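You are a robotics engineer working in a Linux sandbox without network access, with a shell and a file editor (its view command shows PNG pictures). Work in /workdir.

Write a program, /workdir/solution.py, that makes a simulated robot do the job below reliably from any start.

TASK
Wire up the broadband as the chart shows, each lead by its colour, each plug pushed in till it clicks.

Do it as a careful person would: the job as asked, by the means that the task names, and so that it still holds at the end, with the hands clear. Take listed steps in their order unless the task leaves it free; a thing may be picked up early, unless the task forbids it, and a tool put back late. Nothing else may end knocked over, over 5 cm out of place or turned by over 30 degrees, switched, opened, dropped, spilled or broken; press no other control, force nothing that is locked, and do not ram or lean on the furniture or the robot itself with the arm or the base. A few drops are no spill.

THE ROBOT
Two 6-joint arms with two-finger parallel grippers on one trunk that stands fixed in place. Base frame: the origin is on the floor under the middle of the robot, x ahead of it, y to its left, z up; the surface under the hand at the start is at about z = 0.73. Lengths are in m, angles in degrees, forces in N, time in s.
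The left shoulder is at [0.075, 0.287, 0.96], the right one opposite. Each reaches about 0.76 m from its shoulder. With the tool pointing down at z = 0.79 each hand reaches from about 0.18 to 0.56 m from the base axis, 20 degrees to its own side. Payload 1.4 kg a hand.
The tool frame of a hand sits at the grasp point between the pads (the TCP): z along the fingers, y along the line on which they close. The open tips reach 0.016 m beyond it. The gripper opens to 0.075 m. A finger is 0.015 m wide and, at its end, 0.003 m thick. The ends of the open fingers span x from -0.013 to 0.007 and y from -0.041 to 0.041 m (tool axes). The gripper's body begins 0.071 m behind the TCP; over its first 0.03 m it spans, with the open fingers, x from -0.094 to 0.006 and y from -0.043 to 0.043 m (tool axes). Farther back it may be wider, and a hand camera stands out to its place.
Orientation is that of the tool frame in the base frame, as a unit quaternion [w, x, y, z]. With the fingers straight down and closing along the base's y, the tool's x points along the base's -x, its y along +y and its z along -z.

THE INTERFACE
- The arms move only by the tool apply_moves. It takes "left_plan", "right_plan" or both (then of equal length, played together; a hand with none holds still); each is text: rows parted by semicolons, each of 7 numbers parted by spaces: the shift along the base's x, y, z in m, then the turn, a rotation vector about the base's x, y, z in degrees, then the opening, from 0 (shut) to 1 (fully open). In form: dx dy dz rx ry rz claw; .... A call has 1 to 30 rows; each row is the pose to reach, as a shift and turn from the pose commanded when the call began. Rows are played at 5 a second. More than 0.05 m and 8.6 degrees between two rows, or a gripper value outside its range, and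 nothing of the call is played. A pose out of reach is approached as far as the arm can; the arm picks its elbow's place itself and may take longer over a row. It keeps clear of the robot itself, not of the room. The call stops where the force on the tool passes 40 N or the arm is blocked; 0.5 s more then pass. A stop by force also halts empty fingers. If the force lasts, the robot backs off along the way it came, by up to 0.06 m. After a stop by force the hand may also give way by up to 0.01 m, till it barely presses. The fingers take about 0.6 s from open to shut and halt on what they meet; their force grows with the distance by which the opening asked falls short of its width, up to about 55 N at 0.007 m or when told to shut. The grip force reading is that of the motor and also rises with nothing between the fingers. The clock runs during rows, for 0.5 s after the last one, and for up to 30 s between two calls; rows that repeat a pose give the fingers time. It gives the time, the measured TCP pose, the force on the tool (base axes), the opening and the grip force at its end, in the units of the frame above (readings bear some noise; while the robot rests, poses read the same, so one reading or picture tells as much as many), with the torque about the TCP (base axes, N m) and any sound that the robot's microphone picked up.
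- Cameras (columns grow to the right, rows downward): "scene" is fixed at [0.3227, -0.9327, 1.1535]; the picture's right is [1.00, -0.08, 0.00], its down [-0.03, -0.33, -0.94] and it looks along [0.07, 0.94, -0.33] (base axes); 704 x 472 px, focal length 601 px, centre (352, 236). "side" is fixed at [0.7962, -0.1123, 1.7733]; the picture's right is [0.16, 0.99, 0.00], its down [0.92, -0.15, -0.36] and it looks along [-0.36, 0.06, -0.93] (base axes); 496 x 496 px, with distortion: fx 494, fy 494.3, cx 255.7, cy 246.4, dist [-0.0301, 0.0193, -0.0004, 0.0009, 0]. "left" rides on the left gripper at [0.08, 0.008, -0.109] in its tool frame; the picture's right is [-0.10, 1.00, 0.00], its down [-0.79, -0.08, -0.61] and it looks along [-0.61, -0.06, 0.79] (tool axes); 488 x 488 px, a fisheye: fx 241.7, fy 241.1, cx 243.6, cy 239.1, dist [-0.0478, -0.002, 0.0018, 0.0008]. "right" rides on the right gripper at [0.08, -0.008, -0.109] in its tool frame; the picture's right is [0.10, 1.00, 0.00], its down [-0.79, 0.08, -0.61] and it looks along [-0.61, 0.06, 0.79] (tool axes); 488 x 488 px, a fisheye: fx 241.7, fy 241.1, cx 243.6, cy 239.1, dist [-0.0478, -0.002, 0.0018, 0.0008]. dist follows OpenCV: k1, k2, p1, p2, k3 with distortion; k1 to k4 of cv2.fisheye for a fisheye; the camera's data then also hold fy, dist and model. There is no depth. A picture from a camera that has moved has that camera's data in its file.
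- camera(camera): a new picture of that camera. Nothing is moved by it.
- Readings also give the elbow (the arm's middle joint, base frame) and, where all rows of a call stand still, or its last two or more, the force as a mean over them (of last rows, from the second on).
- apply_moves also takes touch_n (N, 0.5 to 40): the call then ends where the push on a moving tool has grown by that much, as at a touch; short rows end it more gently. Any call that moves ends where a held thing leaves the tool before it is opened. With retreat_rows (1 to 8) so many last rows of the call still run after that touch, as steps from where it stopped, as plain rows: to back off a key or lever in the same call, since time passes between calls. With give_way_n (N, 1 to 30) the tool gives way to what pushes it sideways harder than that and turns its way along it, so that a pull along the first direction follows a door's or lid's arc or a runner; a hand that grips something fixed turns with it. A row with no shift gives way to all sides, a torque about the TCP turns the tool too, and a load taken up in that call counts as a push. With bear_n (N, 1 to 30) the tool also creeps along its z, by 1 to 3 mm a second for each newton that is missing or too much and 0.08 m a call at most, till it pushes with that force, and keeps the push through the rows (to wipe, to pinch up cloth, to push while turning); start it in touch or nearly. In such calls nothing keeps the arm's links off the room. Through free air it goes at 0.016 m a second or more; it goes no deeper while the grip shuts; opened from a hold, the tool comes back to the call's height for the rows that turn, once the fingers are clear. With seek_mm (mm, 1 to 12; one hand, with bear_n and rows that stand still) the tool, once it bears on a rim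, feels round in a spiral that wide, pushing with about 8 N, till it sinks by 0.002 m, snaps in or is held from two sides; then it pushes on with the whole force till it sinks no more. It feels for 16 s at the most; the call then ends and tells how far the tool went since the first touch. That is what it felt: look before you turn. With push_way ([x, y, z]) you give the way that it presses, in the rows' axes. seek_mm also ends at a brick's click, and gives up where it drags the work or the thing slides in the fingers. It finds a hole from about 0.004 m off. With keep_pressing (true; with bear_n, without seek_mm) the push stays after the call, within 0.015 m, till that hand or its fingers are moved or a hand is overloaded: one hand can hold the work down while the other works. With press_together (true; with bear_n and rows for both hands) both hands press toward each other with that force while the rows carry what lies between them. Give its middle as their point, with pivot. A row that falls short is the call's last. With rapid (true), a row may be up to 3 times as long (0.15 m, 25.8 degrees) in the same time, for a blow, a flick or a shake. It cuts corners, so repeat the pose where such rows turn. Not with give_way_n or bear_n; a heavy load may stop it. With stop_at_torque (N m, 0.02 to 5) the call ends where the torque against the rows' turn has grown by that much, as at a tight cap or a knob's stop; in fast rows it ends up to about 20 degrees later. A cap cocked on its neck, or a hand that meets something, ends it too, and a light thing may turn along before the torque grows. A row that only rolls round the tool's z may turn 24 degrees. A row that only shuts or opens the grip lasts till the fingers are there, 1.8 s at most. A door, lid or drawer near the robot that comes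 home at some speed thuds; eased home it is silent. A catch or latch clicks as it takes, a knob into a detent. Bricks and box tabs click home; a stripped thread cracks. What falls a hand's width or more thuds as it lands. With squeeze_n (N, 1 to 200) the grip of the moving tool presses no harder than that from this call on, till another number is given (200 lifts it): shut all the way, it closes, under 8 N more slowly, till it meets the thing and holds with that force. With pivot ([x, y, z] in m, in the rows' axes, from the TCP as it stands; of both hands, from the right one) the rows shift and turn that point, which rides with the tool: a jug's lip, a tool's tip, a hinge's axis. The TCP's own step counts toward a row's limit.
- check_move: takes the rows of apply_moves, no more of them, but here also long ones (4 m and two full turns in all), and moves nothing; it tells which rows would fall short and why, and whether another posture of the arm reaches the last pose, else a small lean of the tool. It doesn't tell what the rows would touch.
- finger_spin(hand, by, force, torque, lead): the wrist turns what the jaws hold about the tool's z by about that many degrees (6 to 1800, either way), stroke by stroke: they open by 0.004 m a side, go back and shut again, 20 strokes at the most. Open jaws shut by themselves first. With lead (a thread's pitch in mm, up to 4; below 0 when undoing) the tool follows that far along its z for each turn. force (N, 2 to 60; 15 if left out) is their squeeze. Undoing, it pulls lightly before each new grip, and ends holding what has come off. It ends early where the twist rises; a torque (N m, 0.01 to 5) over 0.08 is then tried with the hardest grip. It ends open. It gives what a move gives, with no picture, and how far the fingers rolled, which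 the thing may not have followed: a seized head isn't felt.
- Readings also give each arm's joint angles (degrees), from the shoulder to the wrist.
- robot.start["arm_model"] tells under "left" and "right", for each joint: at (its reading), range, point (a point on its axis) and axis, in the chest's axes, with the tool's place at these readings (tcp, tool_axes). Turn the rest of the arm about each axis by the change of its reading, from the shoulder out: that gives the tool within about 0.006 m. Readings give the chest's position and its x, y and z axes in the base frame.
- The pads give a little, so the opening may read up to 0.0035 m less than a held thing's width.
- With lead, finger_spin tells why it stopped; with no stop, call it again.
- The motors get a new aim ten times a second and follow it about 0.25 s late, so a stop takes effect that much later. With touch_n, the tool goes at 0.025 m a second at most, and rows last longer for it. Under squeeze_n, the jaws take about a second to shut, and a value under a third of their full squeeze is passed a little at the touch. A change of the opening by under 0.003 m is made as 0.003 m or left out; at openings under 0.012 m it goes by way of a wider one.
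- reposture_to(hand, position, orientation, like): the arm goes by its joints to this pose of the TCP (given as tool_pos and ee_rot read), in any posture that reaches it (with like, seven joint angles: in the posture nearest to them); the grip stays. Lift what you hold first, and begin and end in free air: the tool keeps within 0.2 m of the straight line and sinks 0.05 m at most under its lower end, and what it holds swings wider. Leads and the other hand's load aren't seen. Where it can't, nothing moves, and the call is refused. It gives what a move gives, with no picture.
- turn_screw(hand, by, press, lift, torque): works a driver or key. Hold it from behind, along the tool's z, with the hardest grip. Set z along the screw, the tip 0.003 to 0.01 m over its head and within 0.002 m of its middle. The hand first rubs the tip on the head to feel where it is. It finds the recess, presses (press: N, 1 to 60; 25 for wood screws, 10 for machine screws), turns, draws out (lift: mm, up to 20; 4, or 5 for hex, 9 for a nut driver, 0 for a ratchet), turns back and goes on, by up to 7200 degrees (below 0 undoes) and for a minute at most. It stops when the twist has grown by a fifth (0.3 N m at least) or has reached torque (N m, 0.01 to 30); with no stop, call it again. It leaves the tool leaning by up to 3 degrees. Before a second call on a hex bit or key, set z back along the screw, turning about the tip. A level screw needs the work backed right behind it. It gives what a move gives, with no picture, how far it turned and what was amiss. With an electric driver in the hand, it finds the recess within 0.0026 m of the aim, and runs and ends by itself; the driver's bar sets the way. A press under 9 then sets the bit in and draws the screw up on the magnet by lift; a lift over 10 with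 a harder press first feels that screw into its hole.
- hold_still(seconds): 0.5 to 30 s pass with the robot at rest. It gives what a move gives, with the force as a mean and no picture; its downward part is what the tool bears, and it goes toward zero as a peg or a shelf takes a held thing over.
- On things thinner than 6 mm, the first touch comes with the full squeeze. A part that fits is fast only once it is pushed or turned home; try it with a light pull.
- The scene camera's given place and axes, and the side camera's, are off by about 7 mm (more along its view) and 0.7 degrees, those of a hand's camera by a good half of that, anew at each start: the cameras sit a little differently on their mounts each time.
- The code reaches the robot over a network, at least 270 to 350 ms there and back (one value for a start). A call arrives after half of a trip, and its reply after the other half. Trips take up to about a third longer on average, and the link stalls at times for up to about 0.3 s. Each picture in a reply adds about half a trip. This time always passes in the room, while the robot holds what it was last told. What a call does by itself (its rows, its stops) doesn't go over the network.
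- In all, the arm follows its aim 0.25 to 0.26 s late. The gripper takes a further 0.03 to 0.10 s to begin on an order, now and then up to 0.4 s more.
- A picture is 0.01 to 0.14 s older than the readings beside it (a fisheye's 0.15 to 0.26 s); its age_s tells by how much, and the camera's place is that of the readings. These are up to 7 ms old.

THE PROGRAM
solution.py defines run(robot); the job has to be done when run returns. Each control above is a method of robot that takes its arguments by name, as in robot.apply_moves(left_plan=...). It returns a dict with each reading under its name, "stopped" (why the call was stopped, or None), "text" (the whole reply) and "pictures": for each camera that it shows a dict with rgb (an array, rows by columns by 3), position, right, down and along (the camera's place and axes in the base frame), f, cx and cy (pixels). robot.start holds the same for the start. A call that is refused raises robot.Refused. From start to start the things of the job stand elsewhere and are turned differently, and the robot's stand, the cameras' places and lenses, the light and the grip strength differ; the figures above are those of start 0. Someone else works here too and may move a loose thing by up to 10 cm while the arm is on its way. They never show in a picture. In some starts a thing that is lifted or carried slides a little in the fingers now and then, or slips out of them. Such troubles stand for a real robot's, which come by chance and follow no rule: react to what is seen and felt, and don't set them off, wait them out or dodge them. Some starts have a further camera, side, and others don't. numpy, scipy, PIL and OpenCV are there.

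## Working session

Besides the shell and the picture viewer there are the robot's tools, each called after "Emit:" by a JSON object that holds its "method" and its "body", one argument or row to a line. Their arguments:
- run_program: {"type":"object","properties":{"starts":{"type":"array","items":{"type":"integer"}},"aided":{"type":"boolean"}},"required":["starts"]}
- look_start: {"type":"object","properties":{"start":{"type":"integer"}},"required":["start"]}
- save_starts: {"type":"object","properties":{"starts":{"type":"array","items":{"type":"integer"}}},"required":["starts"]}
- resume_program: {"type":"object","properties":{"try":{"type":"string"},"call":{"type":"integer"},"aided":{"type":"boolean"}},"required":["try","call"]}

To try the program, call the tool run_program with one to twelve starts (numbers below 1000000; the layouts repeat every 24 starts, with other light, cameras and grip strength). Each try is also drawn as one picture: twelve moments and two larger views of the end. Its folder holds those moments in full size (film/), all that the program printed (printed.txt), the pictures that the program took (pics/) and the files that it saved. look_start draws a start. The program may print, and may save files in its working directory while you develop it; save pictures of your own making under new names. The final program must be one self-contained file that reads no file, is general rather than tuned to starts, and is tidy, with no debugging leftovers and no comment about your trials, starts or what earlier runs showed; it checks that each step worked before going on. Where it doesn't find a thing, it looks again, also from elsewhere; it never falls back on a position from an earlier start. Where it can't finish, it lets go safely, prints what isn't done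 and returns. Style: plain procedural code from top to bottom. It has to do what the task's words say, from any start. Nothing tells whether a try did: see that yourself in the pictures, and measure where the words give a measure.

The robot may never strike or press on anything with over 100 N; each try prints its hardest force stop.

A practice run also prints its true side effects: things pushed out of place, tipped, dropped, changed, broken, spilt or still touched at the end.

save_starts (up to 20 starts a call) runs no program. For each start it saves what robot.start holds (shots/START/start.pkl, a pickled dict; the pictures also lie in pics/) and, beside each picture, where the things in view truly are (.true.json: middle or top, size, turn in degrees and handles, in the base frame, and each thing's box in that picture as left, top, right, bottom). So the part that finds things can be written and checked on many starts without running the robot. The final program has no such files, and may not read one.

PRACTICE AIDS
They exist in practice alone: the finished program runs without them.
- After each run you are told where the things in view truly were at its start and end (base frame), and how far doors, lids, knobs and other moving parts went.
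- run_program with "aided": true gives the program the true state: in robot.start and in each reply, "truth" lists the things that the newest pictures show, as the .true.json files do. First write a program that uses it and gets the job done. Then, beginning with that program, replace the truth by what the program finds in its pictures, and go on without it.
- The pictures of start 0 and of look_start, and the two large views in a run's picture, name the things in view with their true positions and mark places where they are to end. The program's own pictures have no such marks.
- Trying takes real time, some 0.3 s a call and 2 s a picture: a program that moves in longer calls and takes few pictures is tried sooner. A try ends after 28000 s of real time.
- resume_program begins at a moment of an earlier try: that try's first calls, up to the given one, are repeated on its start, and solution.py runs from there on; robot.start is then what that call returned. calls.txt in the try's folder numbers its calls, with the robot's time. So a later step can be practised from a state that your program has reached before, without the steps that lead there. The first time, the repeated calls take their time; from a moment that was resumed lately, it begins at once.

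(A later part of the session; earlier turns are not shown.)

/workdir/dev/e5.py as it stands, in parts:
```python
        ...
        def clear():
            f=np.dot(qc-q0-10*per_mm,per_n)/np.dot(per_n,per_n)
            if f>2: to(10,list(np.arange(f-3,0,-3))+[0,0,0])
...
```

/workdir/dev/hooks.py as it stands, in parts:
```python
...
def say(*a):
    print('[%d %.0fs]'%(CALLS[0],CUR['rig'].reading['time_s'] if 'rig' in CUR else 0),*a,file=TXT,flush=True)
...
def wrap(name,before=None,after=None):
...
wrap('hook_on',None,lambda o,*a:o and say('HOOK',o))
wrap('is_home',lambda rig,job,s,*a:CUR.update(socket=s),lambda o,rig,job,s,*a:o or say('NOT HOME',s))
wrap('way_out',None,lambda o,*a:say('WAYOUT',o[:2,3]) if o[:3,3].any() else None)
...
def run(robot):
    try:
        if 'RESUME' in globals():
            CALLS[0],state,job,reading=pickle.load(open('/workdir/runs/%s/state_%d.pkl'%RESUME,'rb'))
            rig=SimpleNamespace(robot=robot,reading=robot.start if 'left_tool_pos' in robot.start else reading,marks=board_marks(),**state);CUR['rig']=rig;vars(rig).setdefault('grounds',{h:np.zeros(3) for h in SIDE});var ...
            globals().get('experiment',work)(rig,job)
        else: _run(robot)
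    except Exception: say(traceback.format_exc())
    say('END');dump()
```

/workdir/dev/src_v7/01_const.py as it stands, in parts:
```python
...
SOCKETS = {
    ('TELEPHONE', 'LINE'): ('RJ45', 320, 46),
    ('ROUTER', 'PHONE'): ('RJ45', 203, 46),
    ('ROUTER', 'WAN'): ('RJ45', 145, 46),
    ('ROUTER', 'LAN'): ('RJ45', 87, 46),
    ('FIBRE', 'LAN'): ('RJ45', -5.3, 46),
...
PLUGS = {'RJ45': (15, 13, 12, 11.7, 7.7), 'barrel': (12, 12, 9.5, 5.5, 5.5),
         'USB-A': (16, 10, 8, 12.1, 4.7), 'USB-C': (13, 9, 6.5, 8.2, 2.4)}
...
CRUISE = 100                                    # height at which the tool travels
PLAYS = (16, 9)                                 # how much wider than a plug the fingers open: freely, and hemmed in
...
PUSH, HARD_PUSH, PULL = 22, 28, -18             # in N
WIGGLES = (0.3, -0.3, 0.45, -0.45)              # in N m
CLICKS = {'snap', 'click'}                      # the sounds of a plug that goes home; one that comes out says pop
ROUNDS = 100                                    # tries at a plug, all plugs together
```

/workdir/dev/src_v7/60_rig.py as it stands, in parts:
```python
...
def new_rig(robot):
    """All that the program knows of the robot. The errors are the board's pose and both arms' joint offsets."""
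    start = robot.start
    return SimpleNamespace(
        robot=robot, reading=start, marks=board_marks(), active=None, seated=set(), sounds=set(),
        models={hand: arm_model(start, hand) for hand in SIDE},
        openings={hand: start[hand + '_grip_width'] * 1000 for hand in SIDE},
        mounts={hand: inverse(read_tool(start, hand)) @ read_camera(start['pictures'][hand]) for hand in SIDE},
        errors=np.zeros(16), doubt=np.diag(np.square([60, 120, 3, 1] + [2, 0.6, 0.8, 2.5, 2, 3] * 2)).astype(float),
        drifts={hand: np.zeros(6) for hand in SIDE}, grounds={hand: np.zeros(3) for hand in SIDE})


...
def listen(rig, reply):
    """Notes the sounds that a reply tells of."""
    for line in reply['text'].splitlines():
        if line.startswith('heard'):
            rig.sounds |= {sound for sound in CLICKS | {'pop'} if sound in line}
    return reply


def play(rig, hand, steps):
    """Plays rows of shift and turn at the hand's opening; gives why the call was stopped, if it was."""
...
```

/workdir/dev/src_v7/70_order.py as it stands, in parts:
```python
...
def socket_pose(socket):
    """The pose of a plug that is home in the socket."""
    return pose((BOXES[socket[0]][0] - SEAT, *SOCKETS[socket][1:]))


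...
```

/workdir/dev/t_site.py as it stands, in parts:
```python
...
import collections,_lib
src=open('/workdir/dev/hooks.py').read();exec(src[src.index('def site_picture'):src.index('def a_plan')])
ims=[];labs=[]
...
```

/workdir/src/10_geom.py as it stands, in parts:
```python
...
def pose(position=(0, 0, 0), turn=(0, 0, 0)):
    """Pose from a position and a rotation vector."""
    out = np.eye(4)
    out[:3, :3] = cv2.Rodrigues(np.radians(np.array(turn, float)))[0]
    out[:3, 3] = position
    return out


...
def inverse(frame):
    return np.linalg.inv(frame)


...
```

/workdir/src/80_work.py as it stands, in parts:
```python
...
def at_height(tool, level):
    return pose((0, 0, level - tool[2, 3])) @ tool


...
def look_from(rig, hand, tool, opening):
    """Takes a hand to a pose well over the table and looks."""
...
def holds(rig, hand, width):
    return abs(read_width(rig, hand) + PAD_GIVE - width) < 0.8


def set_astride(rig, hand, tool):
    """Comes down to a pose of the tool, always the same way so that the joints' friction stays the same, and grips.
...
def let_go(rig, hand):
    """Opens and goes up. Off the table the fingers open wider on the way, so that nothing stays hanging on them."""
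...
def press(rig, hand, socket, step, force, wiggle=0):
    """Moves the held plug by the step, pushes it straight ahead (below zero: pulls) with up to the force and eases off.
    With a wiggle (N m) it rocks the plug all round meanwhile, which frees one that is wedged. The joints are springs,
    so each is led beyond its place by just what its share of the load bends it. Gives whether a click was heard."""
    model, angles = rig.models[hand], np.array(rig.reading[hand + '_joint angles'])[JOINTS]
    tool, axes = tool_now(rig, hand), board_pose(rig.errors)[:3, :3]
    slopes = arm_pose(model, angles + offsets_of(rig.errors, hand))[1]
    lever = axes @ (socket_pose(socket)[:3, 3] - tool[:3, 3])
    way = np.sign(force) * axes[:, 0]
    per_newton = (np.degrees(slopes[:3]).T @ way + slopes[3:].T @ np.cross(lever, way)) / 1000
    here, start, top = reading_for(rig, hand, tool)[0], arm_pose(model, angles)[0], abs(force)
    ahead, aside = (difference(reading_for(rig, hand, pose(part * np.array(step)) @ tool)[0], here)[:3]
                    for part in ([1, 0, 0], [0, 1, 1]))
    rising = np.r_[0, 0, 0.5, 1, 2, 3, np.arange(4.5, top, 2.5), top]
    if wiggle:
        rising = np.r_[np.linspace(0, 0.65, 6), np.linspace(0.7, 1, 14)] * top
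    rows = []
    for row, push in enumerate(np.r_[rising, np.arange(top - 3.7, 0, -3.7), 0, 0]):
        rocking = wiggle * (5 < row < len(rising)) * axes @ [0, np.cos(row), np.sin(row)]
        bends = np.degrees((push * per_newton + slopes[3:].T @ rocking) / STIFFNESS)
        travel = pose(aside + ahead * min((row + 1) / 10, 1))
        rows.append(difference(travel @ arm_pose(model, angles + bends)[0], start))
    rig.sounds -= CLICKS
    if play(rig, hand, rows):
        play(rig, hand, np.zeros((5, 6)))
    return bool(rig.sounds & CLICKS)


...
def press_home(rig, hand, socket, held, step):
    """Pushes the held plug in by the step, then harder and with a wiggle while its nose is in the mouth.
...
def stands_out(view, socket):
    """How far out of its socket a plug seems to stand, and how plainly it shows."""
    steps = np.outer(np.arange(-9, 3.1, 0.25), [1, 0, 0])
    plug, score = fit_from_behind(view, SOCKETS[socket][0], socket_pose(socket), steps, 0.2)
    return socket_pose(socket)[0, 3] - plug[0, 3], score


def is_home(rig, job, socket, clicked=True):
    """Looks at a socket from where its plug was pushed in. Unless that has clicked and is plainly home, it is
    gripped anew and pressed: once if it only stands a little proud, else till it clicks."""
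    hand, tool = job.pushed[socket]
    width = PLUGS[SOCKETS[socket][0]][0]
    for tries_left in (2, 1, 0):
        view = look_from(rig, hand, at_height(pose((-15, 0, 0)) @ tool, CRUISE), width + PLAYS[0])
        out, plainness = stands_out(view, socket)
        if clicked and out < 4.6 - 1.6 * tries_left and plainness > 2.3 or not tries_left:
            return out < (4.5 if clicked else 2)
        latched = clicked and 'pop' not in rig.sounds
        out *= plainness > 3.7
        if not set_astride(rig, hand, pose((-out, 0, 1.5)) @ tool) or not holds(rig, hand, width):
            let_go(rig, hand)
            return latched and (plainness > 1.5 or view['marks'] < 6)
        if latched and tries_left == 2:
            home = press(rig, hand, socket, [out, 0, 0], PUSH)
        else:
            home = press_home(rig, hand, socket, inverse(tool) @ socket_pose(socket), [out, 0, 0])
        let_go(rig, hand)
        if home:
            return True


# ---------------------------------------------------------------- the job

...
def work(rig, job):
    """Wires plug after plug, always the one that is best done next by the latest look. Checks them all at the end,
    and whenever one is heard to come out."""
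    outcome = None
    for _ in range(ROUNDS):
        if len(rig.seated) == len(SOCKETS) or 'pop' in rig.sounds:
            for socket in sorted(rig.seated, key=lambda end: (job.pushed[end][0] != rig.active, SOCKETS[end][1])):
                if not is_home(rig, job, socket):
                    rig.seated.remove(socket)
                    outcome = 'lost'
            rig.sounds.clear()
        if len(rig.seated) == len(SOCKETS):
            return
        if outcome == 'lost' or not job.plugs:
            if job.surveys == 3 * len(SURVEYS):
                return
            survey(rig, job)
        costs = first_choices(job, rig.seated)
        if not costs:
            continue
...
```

```bash
cd /workdir; python - <<'E'
def sub(f,a,b):
    s=open('/workdir/'+f).read();assert s.count(a)==1,(f,a,s.count(a));open('/workdir/'+f,'w').write(s.replace(a,b))
sub('src/60_rig.py','seated=set(), sounds=set(),','seated=set(), clicks=0, latched=0,')
sub('src/60_rig.py','''    """Notes the sounds that a reply tells of."""
    for line in reply['text'].splitlines():
        if line.startswith('heard'):
            rig.sounds |= {sound for sound in CLICKS | {'pop'} if sound in line}
    return reply''','''    """Counts the clicks of plugs that go home, and how many are latched; one that comes out pops."""
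    heard = ' '.join(line for line in reply['text'].splitlines() if line.startswith('heard'))
    clicks = heard.count('snap') + heard.count('click')
    rig.clicks += clicks
    rig.latched += clicks - heard.count('pop')
    return reply''')
sub('src/01_const.py','''CLICKS = {'snap', 'click'}                      # the sounds of a plug that goes home; one that comes out says pop
''','''WOBBLY = 'USB-C'                                # its nose is so short that a pull on the cord sets it askew
''')
sub('src/80_work.py','''    rig.sounds -= CLICKS
    if play(rig, hand, rows):
        play(rig, hand, np.zeros((5, 6)))
    return bool(rig.sounds & CLICKS)''','''    clicks = rig.clicks
    if play(rig, hand, rows):
        play(rig, hand, np.zeros((5, 6)))
    return rig.clicks > clicks''')
s=open('src/80_work.py').read();a=s.index('def is_home(');b=s.index('# ---------------------------------------------------------------- the job')
s=s[:a]+'''def is_home(rig, job, socket, clicked=True, by_touch=False):
    """Looks at a socket from where its plug was pushed in. Unless that has clicked and is plainly home, or if it is
    to be checked by touch, it is gripped anew and pressed: just once if it is latched, else till it clicks."""
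    hand, tool = job.pushed[socket]
    width = PLUGS[SOCKETS[socket][0]][0]
    for attempt in range(3):
        view = look_from(rig, hand, at_height(pose((-15, 0, 0)) @ tool, CRUISE), width + PLAYS[0])
        out, plainness = stands_out(view, socket)
        if attempt == 2:
            return out < (4.5 if clicked else 2)
        looks_home = clicked and out < (3 if attempt else 1.4) and plainness > 2.3
        if looks_home and (attempt or not by_touch):
            return True
        latched = clicked and rig.latched >= len(rig.seated | {socket})
        out = max(out, 0) * (plainness > 3.7)
        if not set_astride(rig, hand, pose((-out, 0, 1.5)) @ tool) or not holds(rig, hand, width):
            let_go(rig, hand)
            return looks_home or latched and (plainness > 1.5 or view['marks'] < 6)
        if latched and not attempt:
            home = press(rig, hand, socket, [out, 0, 0], PUSH)
        else:
            home = press_home(rig, hand, socket, inverse(tool) @ socket_pose(socket), [out, 0, 0])
        let_go(rig, hand)
        if home:
            return True


def check_seated(rig, job):
    """Checks the plugs that have gone in; by touch if one was heard to come out and none shows it.
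    Gives whether all are still home."""
    count = len(rig.seated)
    for by_touch in (False, True):
        for socket in sorted(rig.seated, key=lambda end: (job.pushed[end][0] != rig.active, SOCKETS[end][1])):
            if by_touch and rig.latched >= len(rig.seated):
                break
            if not is_home(rig, job, socket, by_touch=by_touch or SOCKETS[socket][0] == WOBBLY):
                rig.seated.remove(socket)
    rig.latched = max(rig.latched, len(rig.seated))
    return len(rig.seated) == count


'''+s[b:]
open('src/80_work.py','w').write(s)
sub('src/80_work.py','''        if len(rig.seated) == len(SOCKETS) or 'pop' in rig.sounds:
            for socket in sorted(rig.seated, key=lambda end: (job.pushed[end][0] != rig.active, SOCKETS[end][1])):
                if not is_home(rig, job, socket):
                    rig.seated.remove(socket)
                    outcome = 'lost'
            rig.sounds.clear()
''','''        if (len(rig.seated) == len(SOCKETS) or rig.latched < len(rig.seated)) and not check_seated(rig, job):
            outcome = 'lost'
''')
sub('dev/hooks.py',"wrap('is_home',lambda rig,job,s,*a:CUR.update(socket=s),lambda o,rig,job,s,*a:o or say('NOT HOME',s))","wrap('is_home',lambda rig,job,s,*a,**k:CUR.update(socket=s),lambda o,rig,job,s,*a,**k:o or say('NOT HOME',s))\nwrap('check_seated',lambda rig,job:say('CHECK',rig.latched,len(rig.seated)),lambda o,rig,job:say('CHECKED',o,rig.latched,len(rig.seated)))")
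sub('dev/hooks.py',"vars(rig).setdefault('sounds',set());","vars(rig).setdefault('clicks',0);vars(rig).setdefault('latched',len(rig.seated));")
E
sed -n '/^def wire/,$p' src/80_work.py
```

```text
def wire(rig, job, socket, table, shown):
    """One try at bringing a socket's plug home, or first to where it can be taken; gives how it ended."""
    plug, width, mate = job.plugs[socket], PLUGS[SOCKETS[socket][0]][0], MATE[socket]
    site = site_of(table, socket, job.plugs, rig.seated)
    job.visits[socket] += 1
    if not shown or on_board(carry(plug, [PLUGS[SOCKETS[socket][0]][2] + 2, 0, 0])):
        return 'shifted' if shift_plug(rig, job, socket, site, 40) == 'shifted' else 'lost'
    plays = [extra for extra in PLAYS if room_about(site, site.room, plug, -BODY + 1, -5, width + extra + 8) > 1]
    for opening in width + np.array(plays or PLAYS[1:]):
        plan = plan_grasp(rig, plug, opening, socket_pose(socket), PITCHES, site)
        if plan:
            break
    hook = hook_on(job, socket, site) * (job.visits[socket] < 4)
    past = job.outcomes[socket]
    stuck = past[-1:] == ['on its side'] or sum(end in ('no click', 'not gripped', 'moved') for end in past[-3:]) == 3
    if not plan or stuck or (not plays or hook) and job.visits[socket] % 4:
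        outcome = shift_plug(rig, job, socket, site, hook and hook + 15)
        if not plan or outcome != 'out of reach':
            return outcome
    hand, pitch = plan
    outcome = take_plug(rig, job, socket, hand, pitch, opening)
    if outcome != 'gripped':
        return outcome
    plug = job.plugs[socket]
    tool, held = grasp_pose(plug, pitch), seat_in_hand(rig, hand, plug)
    step = way_out(rig, job, socket, hand, tool, site)
    if step[:3, 3].any():
        move(rig, hand, pose((0, 0, 4)) @ step @ tool, pace=10)
    job.plugs[socket] = step @ plug
    rise(rig, hand)
    outcome = push_home(rig, hand, socket, held)
    if outcome == 'no click' and read_width(rig, hand) > 3:
        lay_down(rig, hand, step @ tool)
        return 'no click'
    job.pushed[socket] = hand, socket_pose(socket) @ inverse(held)
    let_go(rig, hand)
    del job.plugs[socket]
    if not is_home(rig, job, socket, outcome == 'clicked'):
        return 'lost'
    rig.seated.add(socket)
    if mate in job.plugs:
        job.plugs[mate] = towed(job.plugs[mate], socket_pose(socket))
    return 'home'


def work(rig, job):
    """Wires plug after plug, always the one that is best done next by the latest look. Checks them all at the end,
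    and whenever one is heard to come out."""
    outcome = None
    for _ in range(ROUNDS):
        if (len(rig.seated) == len(SOCKETS) or rig.latched < len(rig.seated)) and not check_seated(rig, job):
            outcome = 'lost'
        if len(rig.seated) == len(SOCKETS):
            return
        if outcome == 'lost' or not job.plugs:
            if job.surveys == 3 * len(SURVEYS):
                return
            survey(rig, job)
        costs = first_choices(job, rig.seated)
        if not costs:
            continue
        socket = min(costs, key=costs.get)
        table, shown = inspect(rig, job, socket)
        costs = first_choices(job, rig.seated)
        if socket not in costs:
            outcome = 'lost'
        elif costs[socket] > min(costs.values()) + 1 and outcome != 'put off':
            outcome = 'put off'
        else:
            outcome = wire(rig, job, socket, table, shown)
            job.outcomes[socket].append(outcome)
        job.setbacks[socket] += 2 * (outcome in ('lost', 'no click', 'not gripped', 'out of reach') or not shown)


def run(robot):
    rig, job = new_rig(robot), new_job()
    try:
        found = []
        for hand in ('right', 'left'):
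            take_turn(rig, hand)
            find_mount(rig, hand)
            found.append(find_board(rig, hand))
        if any(found):
            work(rig, job)
        else:
            print('The board with the devices was not found.')
    except robot.Refused as refusal:
        print('The robot refused a call:', refusal)
        tool = tool_now(rig, rig.active)
        if rig.openings[rig.active] == 0 and tool[0, 3] < -70:
            move(rig, rig.active, at_height(tool, 18), pace=10)
        let_go(rig, rig.active)
    park(rig, rig.active)
    for device, label in SOCKETS:
        if (device, label) not in rig.seated:
            print('Not done: the %s lead is not plugged in at %s %s.' % (COLOUR[device, label], device, label))
```

```bash
cd /workdir; ls; ls src dev; wc -l src/*.py
```

```text
__pycache__
dev
log.txt
pics
runs
shots
solution.py
src
start0
view
dev:
DB.pkl
HD.pkl
P.pkl
_lib.py
arm.py
ba.py
base0.py
blk.pkl
boards.pkl
build.py
camlib.py
common.py
draw_layouts.py
e1.py
e2.py
e3.py
e4.py
e5.py
e6.py
find.pkl
g1.py
grip.pkl
gripba.py
gripba2.py
hd2.py
held_data.py
hooks.py
layouts.py
lint.py
mont.py
plugdata.py
r.py
rays.txt
rep.sh
src_v31
src_v4
src_v5
src_v6
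src_v61
src_v7
t_blk.py
t_board.py
t_edge.py
t_elbow.py
t_find.py
t_free.py
t_fric.py
t_h2.py
t_h3.py
t_held.py
t_hov.py
t_k.py
t_k2.py
t_k3.py
t_lock.py
t_look.py
t_map.py
t_off.py
t_order.py
t_ov.py
t_plugs.py
t_reach.py
t_same.py
t_share.py
t_site.py
t_still.py
t_trace.py
t_usbc.py
t_w.py
t_x.py
t_y.py
tex.py
v2.py
views.py
x0.py
x1.py
x2.py
x3.py
x4.py

src:
00_head.py
01_const.py
10_geom.py
20_hand.py
30_board.py
40_arm.py
50_plugs.py
55_held.py
60_rig.py
70_order.py
80_work.py
   16 src/00_head.py
  126 src/01_const.py
  111 src/10_geom.py
   70 src/20_hand.py
  180 src/30_board.py
   49 src/40_arm.py
  267 src/50_plugs.py
   71 src/55_held.py
  172 src/60_rig.py
  106 src/70_order.py
  657 src/80_work.py
 1825 total
```

```bash
cd /workdir; cat src/80_work.py
```

```text
# ---------------------------------------------------------------- reach and room

def grasp_pose(plug, pitch, yaw=0):
    """The tool astride a plug's body, with its fingertips level with the plug's underside if that lies flat."""
    lowest = 7 * abs(np.sin(np.radians(pitch))) + FINGER_TIP * np.cos(np.radians(pitch))
    tool = pose(middle_of(plug), (0, 0, heading_of(plug) + yaw)) @ pose((-min(8.5, pitch / 3), 0, 0)) @ tilted(pitch)
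    return at_height(tool, lowest)


def at_height(tool, level):
    return pose((0, 0, level - tool[2, 3])) @ tool


def finger_points(width):
    """Points on the outer sides of the fingers, in the tool's frame."""
    return np.array([[7 + part * (0.65 * z - 24), side * (width / 2 + thick + part * (min(thick, 4) - thick)), z]
                     for z, thick in zip((14, *FINGER_HEIGHTS[1:]), FINGER_THICKNESS[0])
                     for part in (0, 0.33, 0.67, 1) for side in (1, -1)])


def room_for(rig, hand, tool, width, site=None):
    """The joints' margin at a pose of the tool; below zero also where the hand would meet something fixed
    or, with a site given, come down on a cord that hangs from a socket."""
    fingers = finger_points(width)
    balls = np.r_[np.c_[fingers, np.ones(len(fingers))], HAND_BALLS]
    middles, radii = carry(tool, balls[:, :3]), balls[:, 3]
    plugs = [np.repeat(socket_pose(socket)[:3, 3], 2) + [-BODY - BOOT, 0, -9, 9, -9, 9] for socket in rig.seated]
    boxes = np.array([box[:6] for box in BOXES.values()] + plugs).reshape(-1, 1, 3, 2)
    gaps = np.linalg.norm(middles - np.clip(middles, boxes[..., 0], boxes[..., 1]), axis=2).min(0)
    stand = (carry(board_pose(rig.errors), middles)[:, 0] - radii < STAND_FRONT) & (middles[:, 2] - radii < STAND_TOP)
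    if ((gaps < radii) | stand | (middles[:, 1] + radii > LEFT_BOUND) | (middles[:, 2] < radii - 3)).any():
        return -1
    if site:
        low = middles[(middles[:, 2] < 48) & (radii == 1)]
        if map_values(site.table, site.air, on_map(site.table['eye'], low * [1, 1, 0] + [0, 0, 35])[None]).min() < 2:
            return -1
    return reading_for(rig, hand, tool)[1]


def plan_grasp(rig, plug, opening, goal, pitches, site=None, yaw=0):
    """A hand and a pitch with which a lying plug can be taken and brought to the goal; None if there is none."""
    fallback = None
    for pitch in pitches:
        tool, margins = grasp_pose(plug, pitch, yaw), {}
        for hand in SIDE:
            margin = room_for(rig, hand, tool, opening, site)
            margins[hand] = margin if margin < 3 else min(margin, room_for(rig, hand, goal @ inverse(plug) @ tool, 15))
        hand = max(SIDE, key=lambda hand: margins[hand] + 10 * (hand == rig.active and margins[hand] > 8))
        if margins[hand] > 8:
            return hand, pitch
        if margins[hand] > 3 and not fallback:
            fallback = hand, pitch
    return fallback


def rise(rig, hand, level=CRUISE):
    tool = tool_now(rig, hand)
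    if tool[2, 3] < level - 15:
        move(rig, hand, at_height(tool, level), pace=20)
    tool = tool_now(rig, hand)
    if tool[0, 3] > 30 and tool[2, 3] < 170:
        move(rig, hand, pose((-25 - tool[0, 3], 0, 0)) @ tool)


def ahead_of_base(rig, x):
    return x - board_pose(rig.errors)[0, 3]


def park(rig, hand):
    rise(rig, hand, 150)
    move(rig, hand, pose((ahead_of_base(rig, 350), 370 * SIDE[hand], 220)) @ tilted(15), pace=48)


def take_turn(rig, hand):
    """Gives the room over the table to this hand."""
    if rig.active not in (None, hand):
        park(rig, rig.active)
    rig.active = hand


def look_from(rig, hand, tool, opening):
    """Takes a hand to a pose well over the table and looks."""
    take_turn(rig, hand)
    rise(rig, hand)
    rig.openings[hand] = opening
    rig.drifts[hand] *= np.exp(-np.square(difference(tool, tool_now(rig, hand)) / np.repeat([250, 50], 3)).sum())
    move(rig, hand, tool, pace=45)
    return look(rig, hand)


# ---------------------------------------------------------------- finding the plugs

def apart(plug, other):
    return np.linalg.norm((middle_of(plug) - middle_of(other))[:2])


def sightings(rig, tables, colour):
    """The plugs of one colour on the maps, but for those that are home: score, pose, fits by kind and map."""
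    found = []
    for table in tables:
        seated = [on_map(table['eye'], plug_line(socket_pose(end))) for end in CHART[colour] if end in rig.seated]
        for plug, fits in find_plugs(table, colour):
            place = middle_of(plug)[:2]
            if place[1] < LEFT_BOUND and all(distance_to(line, place) > 14 for line in seated):
                found.append((max(fits.values()) - abs(place[1] - table['eye'][1]) / 3000, plug, fits, table))
    return found


def should_show(table, plug):
    points = middle_of(plug)[:2] + np.array([[[0, 0], [-25, 0], [0, 25], [0, -25]]])
    return map_values(table, table['seen'], points).min() > 0.9


def mismatch(job, socket, plug, fits):
    """How ill a lying plug suits a socket: by its kind if the lead's plugs differ, else by its side."""
    kind = SOCKETS[socket][0]
    if kind == SOCKETS[MATE[socket]][0]:
        return (plug[1, 3] - SOCKETS[socket][1]) ** 2
    return -fits.get(kind, 0) - (socket in job.plugs and apart(plug, job.plugs[socket]) < 15)


def note_plugs(rig, job, tables):
    """Brings the places of the lying plugs, and what lies on them, up to date; gives the sockets whose plugs show."""
    shown = set()
    for colour in dict.fromkeys(COLOUR[socket] for socket in SOCKETS if socket not in rig.seated):
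        sockets, found = [socket for socket in CHART[colour] if socket not in rig.seated], []
        known = [(0.2 if any(should_show(table, plug) for table in tables) else 0.6, plug, {}, None)
                 for plug in (job.plugs[socket] for socket in sockets if socket in job.plugs)]
        for _, plug, fits, table in sorted(sightings(rig, tables, colour) + known, key=lambda seen: -seen[0]):
            if len(found) < len(sockets) and all(apart(plug, other) > 15 for other, _, _ in found):
                found.append((plug, fits, table))
        chosen = min(itertools.permutations(sockets, len(found)),
                     key=lambda order: sum(mismatch(job, socket, *seen[:2]) for socket, seen in zip(order, found)))
        for socket in sockets:
            job.plugs.pop(socket, None)
        for socket, (plug, _, table) in zip(chosen, found):
            job.plugs[socket] = lying(SOCKETS[socket][0], *middle_of(plug)[:2], heading_of(plug))
            if table:
                job.plugs[socket], cord = with_cord(table, colour, job.plugs[socket])
                job.covers[socket] = covers_of(table, colour, job.plugs[socket], cord)
                shown.add(socket)
    return shown


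def mate_of(rig, job, socket):
    """The pose of the plug at the lead's other end, if that is known."""
    return socket_pose(MATE[socket]) if MATE[socket] in rig.seated else job.plugs.get(MATE[socket])


def guess_plug(rig, job, socket, tables):
    """Notes a plug that doesn't show at the end of its cord, or forgets it if that doesn't show either."""
    mate, last, guesses = mate_of(rig, job, socket), job.plugs.pop(socket, None), []
    for table in tables:
        mate_line = None if mate is None else np.minimum(on_map(table['eye'], plug_line(mate)), [0, np.inf])
        for x, y, heading in cord_ends(table, COLOUR[socket]):
            plug = pose((x, y, PLUG_LEVEL), (0, 0, heading)) @ pose((BODY + BOOT, 0, 0))
            from_mate = 100 if mate is None else distance_to(mate_line, np.array([x, y]))
            at_rim = not should_show(table, plug) and middle_of(plug)[0] < -30
            if from_mate > 50 and y < LEFT_BOUND - 20:
                guesses.append((300 * at_rim + (-from_mate if last is None else apart(plug, last)), plug))
    if guesses:
        job.plugs[socket] = min(guesses, key=lambda guess: guess[0])[1]


def survey(rig, job):
    """Looks the whole table over, each time from somewhat other places."""
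    ahead, aside = SURVEYS[job.surveys % len(SURVEYS)]
    job.surveys += 1
    tables = []
    for hand in sorted(SIDE, key=lambda hand: hand != rig.active):
        for y in SIDE[hand] * (np.array([100, 330]) + aside):
            view = look_from(rig, hand, pose((ahead_of_base(rig, ahead), y, 175)) @ tilted(13), FULL_OPENING)
            tables.append(table_map(view, [-170, y], [180, 210], 1.0))
    for socket in sorted(set(SOCKETS) - note_plugs(rig, job, tables) - rig.seated):
        guess_plug(rig, job, socket, tables)


def inspect(rig, job, socket):
    """Looks down on a socket's plug and notes all that lie there; gives the map and whether that plug shows."""
    for _ in range(3):
        expected = job.plugs[socket]
        x, y, _ = middle_of(expected)
        best, _ = plan_grasp(rig, expected, 25, socket_pose(socket), PITCHES) or ('left' if y > 0 else 'right', None)
        x, y = max(x, ahead_of_base(rig, 270)), min(y, LEFT_BOUND - 70)
        tools = [pose((min(x + ahead, -10), y, 130)) @ tilted(pitch) for ahead, pitch in INSPECTIONS]
        hand, tool = max(itertools.product(sorted(SIDE, key=lambda hand: hand != best), tools),
                         key=lambda choice: min(room_for(rig, *choice, 50), 13))
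        table = table_map(look_from(rig, hand, tool, FULL_OPENING), [x - 20, y], [180, 200], 0.8)
        shown = socket in note_plugs(rig, job, [table])
        if not shown:
            guess_plug(rig, job, socket, [table])
        if socket not in job.plugs or apart(job.plugs[socket], expected) < 40:
            break
    return table, shown


# ---------------------------------------------------------------- taking and shifting a plug

def holds(rig, hand, width):
    return abs(read_width(rig, hand) + PAD_GIVE - width) < 0.8


def set_astride(rig, hand, tool):
    """Comes down to a pose of the tool, always the same way so that the joints' friction stays the same, and grips.
    Stays open where something holds the hand up on the way."""
    for height, slack in ((25, 10), (9, 5)):
        for _ in range(2):
            stopped = move(rig, hand, pose((0, 0, height)) @ tool, pace=20)
            held_up = tool_now(rig, hand)[2, 3] > tool[2, 3] + height + slack
            if stopped or not held_up:
                break
        if held_up:
            return False
    move(rig, hand, pose((0, 0, -1.5)) @ tool, pace=4)
    set_grip(rig, hand, 0)
    return True


def seat_in_hand(rig, hand, plug):
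    """The pose in the tool's frame of a plug that has just been gripped with the fingertips on the table."""
    tool = tool_now(rig, hand)
    tool[2, 3] -= np.clip(carry(tool, [[7, 0, FINGER_TIP], [-8, 0, FINGER_TIP]])[:, 2].min() - TIP_REST, -3, 1)
    held = inverse(tool) @ plug
    pitch = np.degrees(np.arctan2(-tool[:2, 2] @ unit(tool[:2, 0]), -tool[2, 2]))
    return pose((held[0, 3], 0, held[2, 3])) @ inverse(tilted(pitch))


def let_go(rig, hand):
    """Opens and goes up. Off the table the fingers open wider on the way, so that nothing stays hanging on them."""
    if rig.openings[hand] == 0:
        set_grip(rig, hand, read_width(rig, hand) + 13)
    tool = tool_now(rig, hand)
    if tool[2, 3] < 35:
        move(rig, hand, pose((0, 0, 18)) @ tool, pace=15)
        rig.openings[hand] = 40
    move(rig, hand, at_height(pose((-15 * (tool[2, 3] > 35), 0, 0)) @ tool, max(CRUISE, tool[2, 3])), pace=15)


def lay_down(rig, hand, tool):
    """Lowers the held plug till the tool has this pose, and lets go."""
    rise(rig, hand)
    move(rig, hand, at_height(tool, CRUISE), pace=25)
    for height, pace in ((12, 15), (1, 5)):
        move(rig, hand, pose((0, 0, height)) @ tool, pace)
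    let_go(rig, hand)


def steps_round(lengths):
    ways = np.radians(range(0, 360, 30))
    return [pose((length * np.cos(way), length * np.sin(way), 0)) for length in lengths for way in ways]


def strain(rig, job, socket, place, arc=0):
    """How far a lead would have to drag its other end if the point so far behind this socket's plug were at a place."""
    mate = mate_of(rig, job, socket)
    return 0 if mate is None else max(np.linalg.norm(place - boot_of(mate)) + 0.8 * arc - CORD_SPAN, 0)


def room_along(site, layer, hold, step, width):
    """The least distance on the way of fingers that grip at a place and make a step."""
    parts = np.linspace(0, 1, int(np.linalg.norm(step[:3, 3]) / 4) + 2)[1:, None, None]
    points = carry(hold, [[-BODY / 2, across * width / 2, 0] for across in (-1, 0, 1)]) + parts * step[:3, 3]
    return map_values(site.table, layer, points).min()


def hook_on(job, socket, site):
    """How far behind a plug a lead lies on its cord that it would hook on its way and is too far off to stay so."""
    own, hooks = [SOCKETS[end][1] for end in CHART[COLOUR[socket]]], []
    way = drawn_on(site.table, [middle_of(site.plug)[:2], boot_of(socket_pose(socket))], 6)
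    for arc, colour in job.covers.get(socket, []):
        other = [SOCKETS[end][1] for end in CHART[colour]]
        if arc < 170 and max(min(own) - max(other), min(other) - max(own)) > 80 and (way & site.masks[colour]).any():
            hooks.append(max(arc, 1))
    return max(hooks, default=0)


def way_out(rig, job, socket, hand, tool, site):
    """The shift along the table that takes a gripped plug out from under other cords before it is lifted."""
    plug, (width, _, nose, *_) = job.plugs[socket], PLUGS[SOCKETS[socket][0]]

    def worth(step):
        gain = min(room_about(site, site.room, step @ plug, -BODY, nose, width), 9)
        crossing = room_along(site, site.room, plug, step, width + 6) < 2
        pull = strain(rig, job, socket, boot_of(step @ plug))
        return gain - np.linalg.norm(step[:3, 3]) / 12 - pull / 5 - 6 * crossing

    return next(step for step in sorted([np.eye(4)] + steps_round((15, 28, 42)), key=lambda step: -worth(step))
                if not step[:3, 3].any() or room_for(rig, hand, step @ tool, width, site) > 1)


def grips_for(rig, site, kind, least_arc):
    """Places to grip a plug or its cord: pose, thickness, the fingertips' height, how far behind the boot, a cost."""
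    plug, width = site.plug, PLUGS[kind][0]
    grips = [(plug, width, 0, 0, 0), (plug, width, 5.5, 0, 2),
             (plug @ pose((-24, 0, 0)), 7, 0, 0, 2), (plug @ pose((17, 0, 0)), width, 0, 0, 3)]
    grips += [(lying(kind, *site.cord[index]), CORD_WIDTH, 0, 5 * index, 3 + index / 4)
              for index in range(3, len(site.cord), 2)]

    def reachable(hold, opening):
        return any(plan_grasp(rig, hold, opening, hold, STEEP_PITCHES, site, yaw) for yaw in (0, 180))

    return [(hold, thickness, lift, arc, cost) for hold, thickness, lift, arc, cost in grips
            if arc >= least_arc and reachable(hold, thickness + PLAYS[1] + 2)]


def shifts(rig, job, socket, site, least_arc):
    """Ways to shift a plug along the table, the best first: where to grip, how thick it is there, how high to keep
    the fingertips, where to take that place, and where the plug then lies. With a least arc, the plug is pulled out
< truncated lines 311-354 >
... workable(trailing(kind, middle_of(option[4]), site.cord[:10][-1])))
    good = (option for option in options[:150] if workable(option[4]))
    for hold, thickness, lift, goal, spot in itertools.chain(best, good, options[:400]):
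        for yaw in (0, 180):
            plan = plan_grasp(rig, hold, thickness + PLAYS[1] + 2, goal, STEEP_PITCHES, site, yaw)
            if plan:
                tool = pose((0, 0, lift)) @ grasp_pose(hold, plan[1], yaw)
                return plan[0], hold, thickness + PLAYS[1] + 2, tool, goal @ inverse(hold) @ tool, spot
    return None


def shift_plug(rig, job, socket, site, least_arc):
    """Shifts a plug that is covered, hemmed in or out of reach to where it can be taken; gives how that ended."""
    plan = plan_shift(rig, socket, site, shifts(rig, job, socket, site, least_arc))
    if not plan:
        return 'out of reach'
    hand, hold, opening, tool, goal, spot = plan
    look_from(rig, hand, at_height(tool, CRUISE), opening)
    gripped = set_astride(rig, hand, tool) and read_width(rig, hand) > 0.8
    if gripped:
        move(rig, hand, at_height(tool, goal[2, 3]))
        stopped = move(rig, hand, goal, pace=10)
        lag = difference(reading_for(rig, hand, goal)[0], read_tool(rig.reading, hand))
        if np.linalg.norm(lag[:2]) > 10 and not stopped:
            shift(rig, hand, -lag, pace=10)
        move(rig, hand, at_height(tool_now(rig, hand), tool[2, 3] + 2), pace=8)
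        job.plugs[socket], job.covers[socket] = spot, []
    else:
        job.misses.append(hold)
    let_go(rig, hand)
    return 'shifted' if gripped else 'not gripped'


# ---------------------------------------------------------------- pushing home

def press(rig, hand, socket, step, force, wiggle=0):
    """Moves the held plug by the step, pushes it straight ahead (below zero: pulls) with up to the force and eases off.
    With a wiggle (N m) it rocks the plug all round meanwhile, which frees one that is wedged. The joints are springs,
    so each is led beyond its place by just what its share of the load bends it. Gives whether a click was heard."""
    model, angles = rig.models[hand], np.array(rig.reading[hand + '_joint angles'])[JOINTS]
    tool, axes = tool_now(rig, hand), board_pose(rig.errors)[:3, :3]
    slopes = arm_pose(model, angles + offsets_of(rig.errors, hand))[1]
    lever = axes @ (socket_pose(socket)[:3, 3] - tool[:3, 3])
    way = np.sign(force) * axes[:, 0]
    per_newton = (np.degrees(slopes[:3]).T @ way + slopes[3:].T @ np.cross(lever, way)) / 1000
    here, start, top = reading_for(rig, hand, tool)[0], arm_pose(model, angles)[0], abs(force)
    ahead, aside = (difference(reading_for(rig, hand, pose(part * np.array(step)) @ tool)[0], here)[:3]
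                    for part in ([1, 0, 0], [0, 1, 1]))
    rising = np.r_[0, 0, 0.5, 1, 2, 3, np.arange(4.5, top, 2.5), top]
    if wiggle:
        rising = np.r_[np.linspace(0, 0.65, 6), np.linspace(0.7, 1, 14)] * top
    rows = []
    for row, push in enumerate(np.r_[rising, np.arange(top - 3.7, 0, -3.7), 0, 0]):
        rocking = wiggle * (5 < row < len(rising)) * axes @ [0, np.cos(row), np.sin(row)]
        bends = np.degrees((push * per_newton + slopes[3:].T @ rocking) / STIFFNESS)
        travel = pose(aside + ahead * min((row + 1) / 10, 1))
        rows.append(difference(travel @ arm_pose(model, angles + bends)[0], start))
    clicks = rig.clicks
    if play(rig, hand, rows):
        play(rig, hand, np.zeros((5, 6)))
    return rig.clicks > clicks


def nose_at(rig, hand, socket, held):
    """Where the held plug's tip is, from the middle of the socket's mouth."""
    return carry(inverse(socket_pose(socket)) @ tool_now(rig, hand) @ held, [PLUGS[SOCKETS[socket][0]][2] - SEAT, 0, 0])


def press_home(rig, hand, socket, held, step):
    """Pushes the held plug in by the step, then harder and with a wiggle while its nose is in the mouth.
    Gives whether it clicked."""
    if press(rig, hand, socket, step, PUSH):
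        return True
    for wiggle in WIGGLES:
        if press(rig, hand, socket, [0, 0, 0], HARD_PUSH, wiggle):
            return True
        if nose_at(rig, hand, socket, held)[0] < 2 or not holds(rig, hand, PLUGS[SOCKETS[socket][0]][0]):
            break
    return False


def push_home(rig, hand, socket, held):
    """Brings the held plug before its socket, aims and pushes; again a little off the aim if it misses the mouth.
    Gives 'clicked', 'wedged' if it goes neither in nor out, or 'no click'."""
    kind, home = SOCKETS[socket][0], socket_pose(socket)
    width, _, nose, *_ = PLUGS[kind]

    def tool_at(gap, up=0, dip=0):
        return home @ pose((SEAT - nose - gap, 0, up), (0, dip, 0)) @ inverse(held)

    for far in (35, 50, 65, 80, 95):
        over = at_height(tool_at(far, 0, 20), CRUISE)
        if room_for(rig, hand, over, width) > 0:
            break
    for x in sorted({min(over[0, 3], -40), over[0, 3]}):
        if move(rig, hand, pose((x - over[0, 3], 0, 0)) @ over, pace=25):
            return 'no click'
    gripped = held
    for attempt, up in enumerate(AIMS):
        if move(rig, hand, tool_at(far, -3, 20), pace=15) or not holds(rig, hand, width):
            return 'no click'
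        view = look(rig, hand)
        tool = tool_now(rig, hand)
        fitted, score = fit_held(view, kind, tool @ gripped, 0.4 if attempt else 0.8)
        change = inverse(tool @ gripped) @ fitted
        slipped = score > 4 and (attempt or abs(carry(change, [nose, 0, 0])[2]) > 1.6 or abs(turn_of(change)[1]) > 3.5)
        held = gripped @ change if slipped else gripped
        if room_for(rig, hand, tool_at(SEAT - nose), width) < 0:
            return 'no click'
        for gap in (16, 10, 6, 3.5):
            if move(rig, hand, tool_at(gap, up), pace=15):
                return 'no click'
            if gap < 16:
                look(rig, hand)
                miss = nose_at(rig, hand, socket, held) - [0, 0, up]
                if gap < 10 and np.linalg.norm(miss[1:]) < 0.9:
                    break
        if miss[0] < -12 or np.linalg.norm(miss[1:]) > 5:
            continue
        if press_home(rig, hand, socket, held, [nose - SEAT, 0, 0] - miss):
            return 'clicked'
        depth = nose_at(rig, hand, socket, held)[0]
        if depth > 2:
            press(rig, hand, socket, [-depth - 5, 0, 0], PULL, WIGGLES[0])
            if nose_at(rig, hand, socket, held)[0] > 2:
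                return 'wedged'
        if depth > nose - 3.5 and attempt:
            break
    move(rig, hand, tool_at(35), pace=15)
    return 'no click'


def stands_out(view, socket):
    """How far out of its socket a plug seems to stand, and how plainly it shows."""
    steps = np.outer(np.arange(-9, 3.1, 0.25), [1, 0, 0])
    plug, score = fit_from_behind(view, SOCKETS[socket][0], socket_pose(socket), steps, 0.2)
    return socket_pose(socket)[0, 3] - plug[0, 3], score


def is_home(rig, job, socket, clicked=True, by_touch=False):
    """Looks at a socket from where its plug was pushed in. Unless that has clicked and is plainly home, or if it is
    to be checked by touch, it is gripped anew and pressed: just once if it is latched, else till it clicks."""
    hand, tool = job.pushed[socket]
    width = PLUGS[SOCKETS[socket][0]][0]
    for attempt in range(3):
        view = look_from(rig, hand, at_height(pose((-15, 0, 0)) @ tool, CRUISE), width + PLAYS[0])
        out, plainness = stands_out(view, socket)
        if attempt == 2:
            return out < (4.5 if clicked else 2)
        looks_home = clicked and out < (3 if attempt else 1.4) and plainness > 2.3
        if looks_home and (attempt or not by_touch):
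            return True
        latched = clicked and rig.latched >= len(rig.seated | {socket})
        out = max(out, 0) * (plainness > 3.7)
        if not set_astride(rig, hand, pose((-out, 0, 1.5)) @ tool) or not holds(rig, hand, width):
            let_go(rig, hand)
            return looks_home or latched and (plainness > 1.5 or view['marks'] < 6)
        if latched and not attempt:
            home = press(rig, hand, socket, [out, 0, 0], PUSH)
        else:
            home = press_home(rig, hand, socket, inverse(tool) @ socket_pose(socket), [out, 0, 0])
        let_go(rig, hand)
        if home:
            return True


def check_seated(rig, job):
    """Checks the plugs that have gone in; by touch if one was heard to come out and none shows it.
    Gives whether all are still home."""
    count = len(rig.seated)
    for by_touch in (False, True):
        for socket in sorted(rig.seated, key=lambda end: (job.pushed[end][0] != rig.active, SOCKETS[end][1])):
            if by_touch and rig.latched >= len(rig.seated):
                break
            if not is_home(rig, job, socket, by_touch=by_touch or SOCKETS[socket][0] == WOBBLY):
                rig.seated.remove(socket)
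    rig.latched = max(rig.latched, len(rig.seated))
    return len(rig.seated) == count


# ---------------------------------------------------------------- the job

def new_job():
    """What is known of the plugs, by their sockets: where they lie, what lies on them, with which hand and pose they
    were pushed in, and how the tries at them have gone. The misses are places where a grip found nothing."""
    return SimpleNamespace(plugs={}, covers={}, pushed={}, outcomes=collections.defaultdict(list),
                           setbacks=collections.Counter(), visits=collections.Counter(), misses=[], surveys=0)


def take_plug(rig, job, socket, hand, pitch, opening):
    """Looks once more whether a plug still lies where it lay, and grips it; gives 'gripped' or what went wrong."""
    plug, kind, colour, mate = job.plugs[socket], SOCKETS[socket][0], COLOUR[socket], MATE[socket]
    view = look_from(rig, hand, at_height(grasp_pose(plug, pitch), CRUISE), opening)
    score, fresh = refit_plug(table_map(view, middle_of(plug), [80, 80], 0.7), colour, kind, plug, 22)
    if score < LEAST_FIT[colour] - 0.1 and job.visits[socket] % 2:
        return 'moved'
    offset = (middle_of(fresh) - middle_of(plug)) * (score > 0.55)
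    plug = job.plugs[socket] = fresh if np.linalg.norm(offset) > 5 else pose(offset / 2) @ plug
    if set_astride(rig, hand, grasp_pose(plug, pitch)) and holds(rig, hand, PLUGS[kind][0]):
        return 'gripped'
    rolled = any(holds(rig, hand, PLUGS[SOCKETS[end][0]][1]) for end in (socket, mate))
    outcome = 'on its side' if rolled else 'not gripped'
    if mate in job.plugs and holds(rig, hand, PLUGS[SOCKETS[mate][0]][0]):
        job.plugs[socket], job.plugs[mate], outcome = job.plugs[mate], plug, 'mistaken'
    let_go(rig, hand)
    return outcome


def wire(rig, job, socket, table, shown):
    """One try at bringing a socket's plug home, or first to where it can be taken; gives how it ended."""
    plug, width, mate = job.plugs[socket], PLUGS[SOCKETS[socket][0]][0], MATE[socket]
    site = site_of(table, socket, job.plugs, rig.seated)
    job.visits[socket] += 1
    if not shown or on_board(carry(plug, [PLUGS[SOCKETS[socket][0]][2] + 2, 0, 0])):
        return 'shifted' if shift_plug(rig, job, socket, site, 40) == 'shifted' else 'lost'
    plays = [extra for extra in PLAYS if room_about(site, site.room, plug, -BODY + 1, -5, width + extra + 8) > 1]
    for opening in width + np.array(plays or PLAYS[1:]):
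        plan = plan_grasp(rig, plug, opening, socket_pose(socket), PITCHES, site)
        if plan:
            break
    hook = hook_on(job, socket, site) * (job.visits[socket] < 4)
    past = job.outcomes[socket]
    stuck = past[-1:] == ['on its side'] or sum(end in ('no click', 'not gripped', 'moved') for end in past[-3:]) == 3
    if not plan or stuck or (not plays or hook) and job.visits[socket] % 4:
        outcome = shift_plug(rig, job, socket, site, hook and hook + 15)
        if not plan or outcome != 'out of reach':
            return outcome
    hand, pitch = plan
    outcome = take_plug(rig, job, socket, hand, pitch, opening)
    if outcome != 'gripped':
        return outcome
    plug = job.plugs[socket]
    tool, held = grasp_pose(plug, pitch), seat_in_hand(rig, hand, plug)
    step = way_out(rig, job, socket, hand, tool, site)
    if step[:3, 3].any():
        move(rig, hand, pose((0, 0, 4)) @ step @ tool, pace=10)
    job.plugs[socket] = step @ plug
    rise(rig, hand)
    outcome = push_home(rig, hand, socket, held)
    if outcome == 'no click' and read_width(rig, hand) > 3:
        lay_down(rig, hand, step @ tool)
        return 'no click'
    job.pushed[socket] = hand, socket_pose(socket) @ inverse(held)
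    let_go(rig, hand)
    del job.plugs[socket]
    if not is_home(rig, job, socket, outcome == 'clicked'):
        return 'lost'
    rig.seated.add(socket)
    if mate in job.plugs:
        job.plugs[mate] = towed(job.plugs[mate], socket_pose(socket))
    return 'home'


def work(rig, job):
    """Wires plug after plug, always the one that is best done next by the latest look. Checks them all at the end,
    and whenever one is heard to come out."""
    outcome = None
    for _ in range(ROUNDS):
        if (len(rig.seated) == len(SOCKETS) or rig.latched < len(rig.seated)) and not check_seated(rig, job):
            outcome = 'lost'
        if len(rig.seated) == len(SOCKETS):
            return
        if outcome == 'lost' or not job.plugs:
            if job.surveys == 3 * len(SURVEYS):
                return
            survey(rig, job)
        costs = first_choices(job, rig.seated)
        if not costs:
            continue
        socket = min(costs, key=costs.get)
        table, shown = inspect(rig, job, socket)
        costs = first_choices(job, rig.seated)
        if socket not in costs:
            outcome = 'lost'
        elif costs[socket] > min(costs.values()) + 1 and outcome != 'put off':
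            outcome = 'put off'
        else:
            outcome = wire(rig, job, socket, table, shown)
            job.outcomes[socket].append(outcome)
        job.setbacks[socket] += 2 * (outcome in ('lost', 'no click', 'not gripped', 'out of reach') or not shown)


def run(robot):
    rig, job = new_rig(robot), new_job()
    try:
        found = []
        for hand in ('right', 'left'):
            take_turn(rig, hand)
            find_mount(rig, hand)
            found.append(find_board(rig, hand))
        if any(found):
            work(rig, job)
        else:
            print('The board with the devices was not found.')
    except robot.Refused as refusal:
        print('The robot refused a call:', refusal)
        tool = tool_now(rig, rig.active)
        if rig.openings[rig.active] == 0 and tool[0, 3] < -70:
            move(rig, rig.active, at_height(tool, 18), pace=10)
        let_go(rig, rig.active)
    park(rig, rig.active)
    for device, label in SOCKETS:
        if (device, label) not in rig.seated:
            print('Not done: the %s lead is not plugged in at %s %s.' % (COLOUR[device, label], device, label))
```

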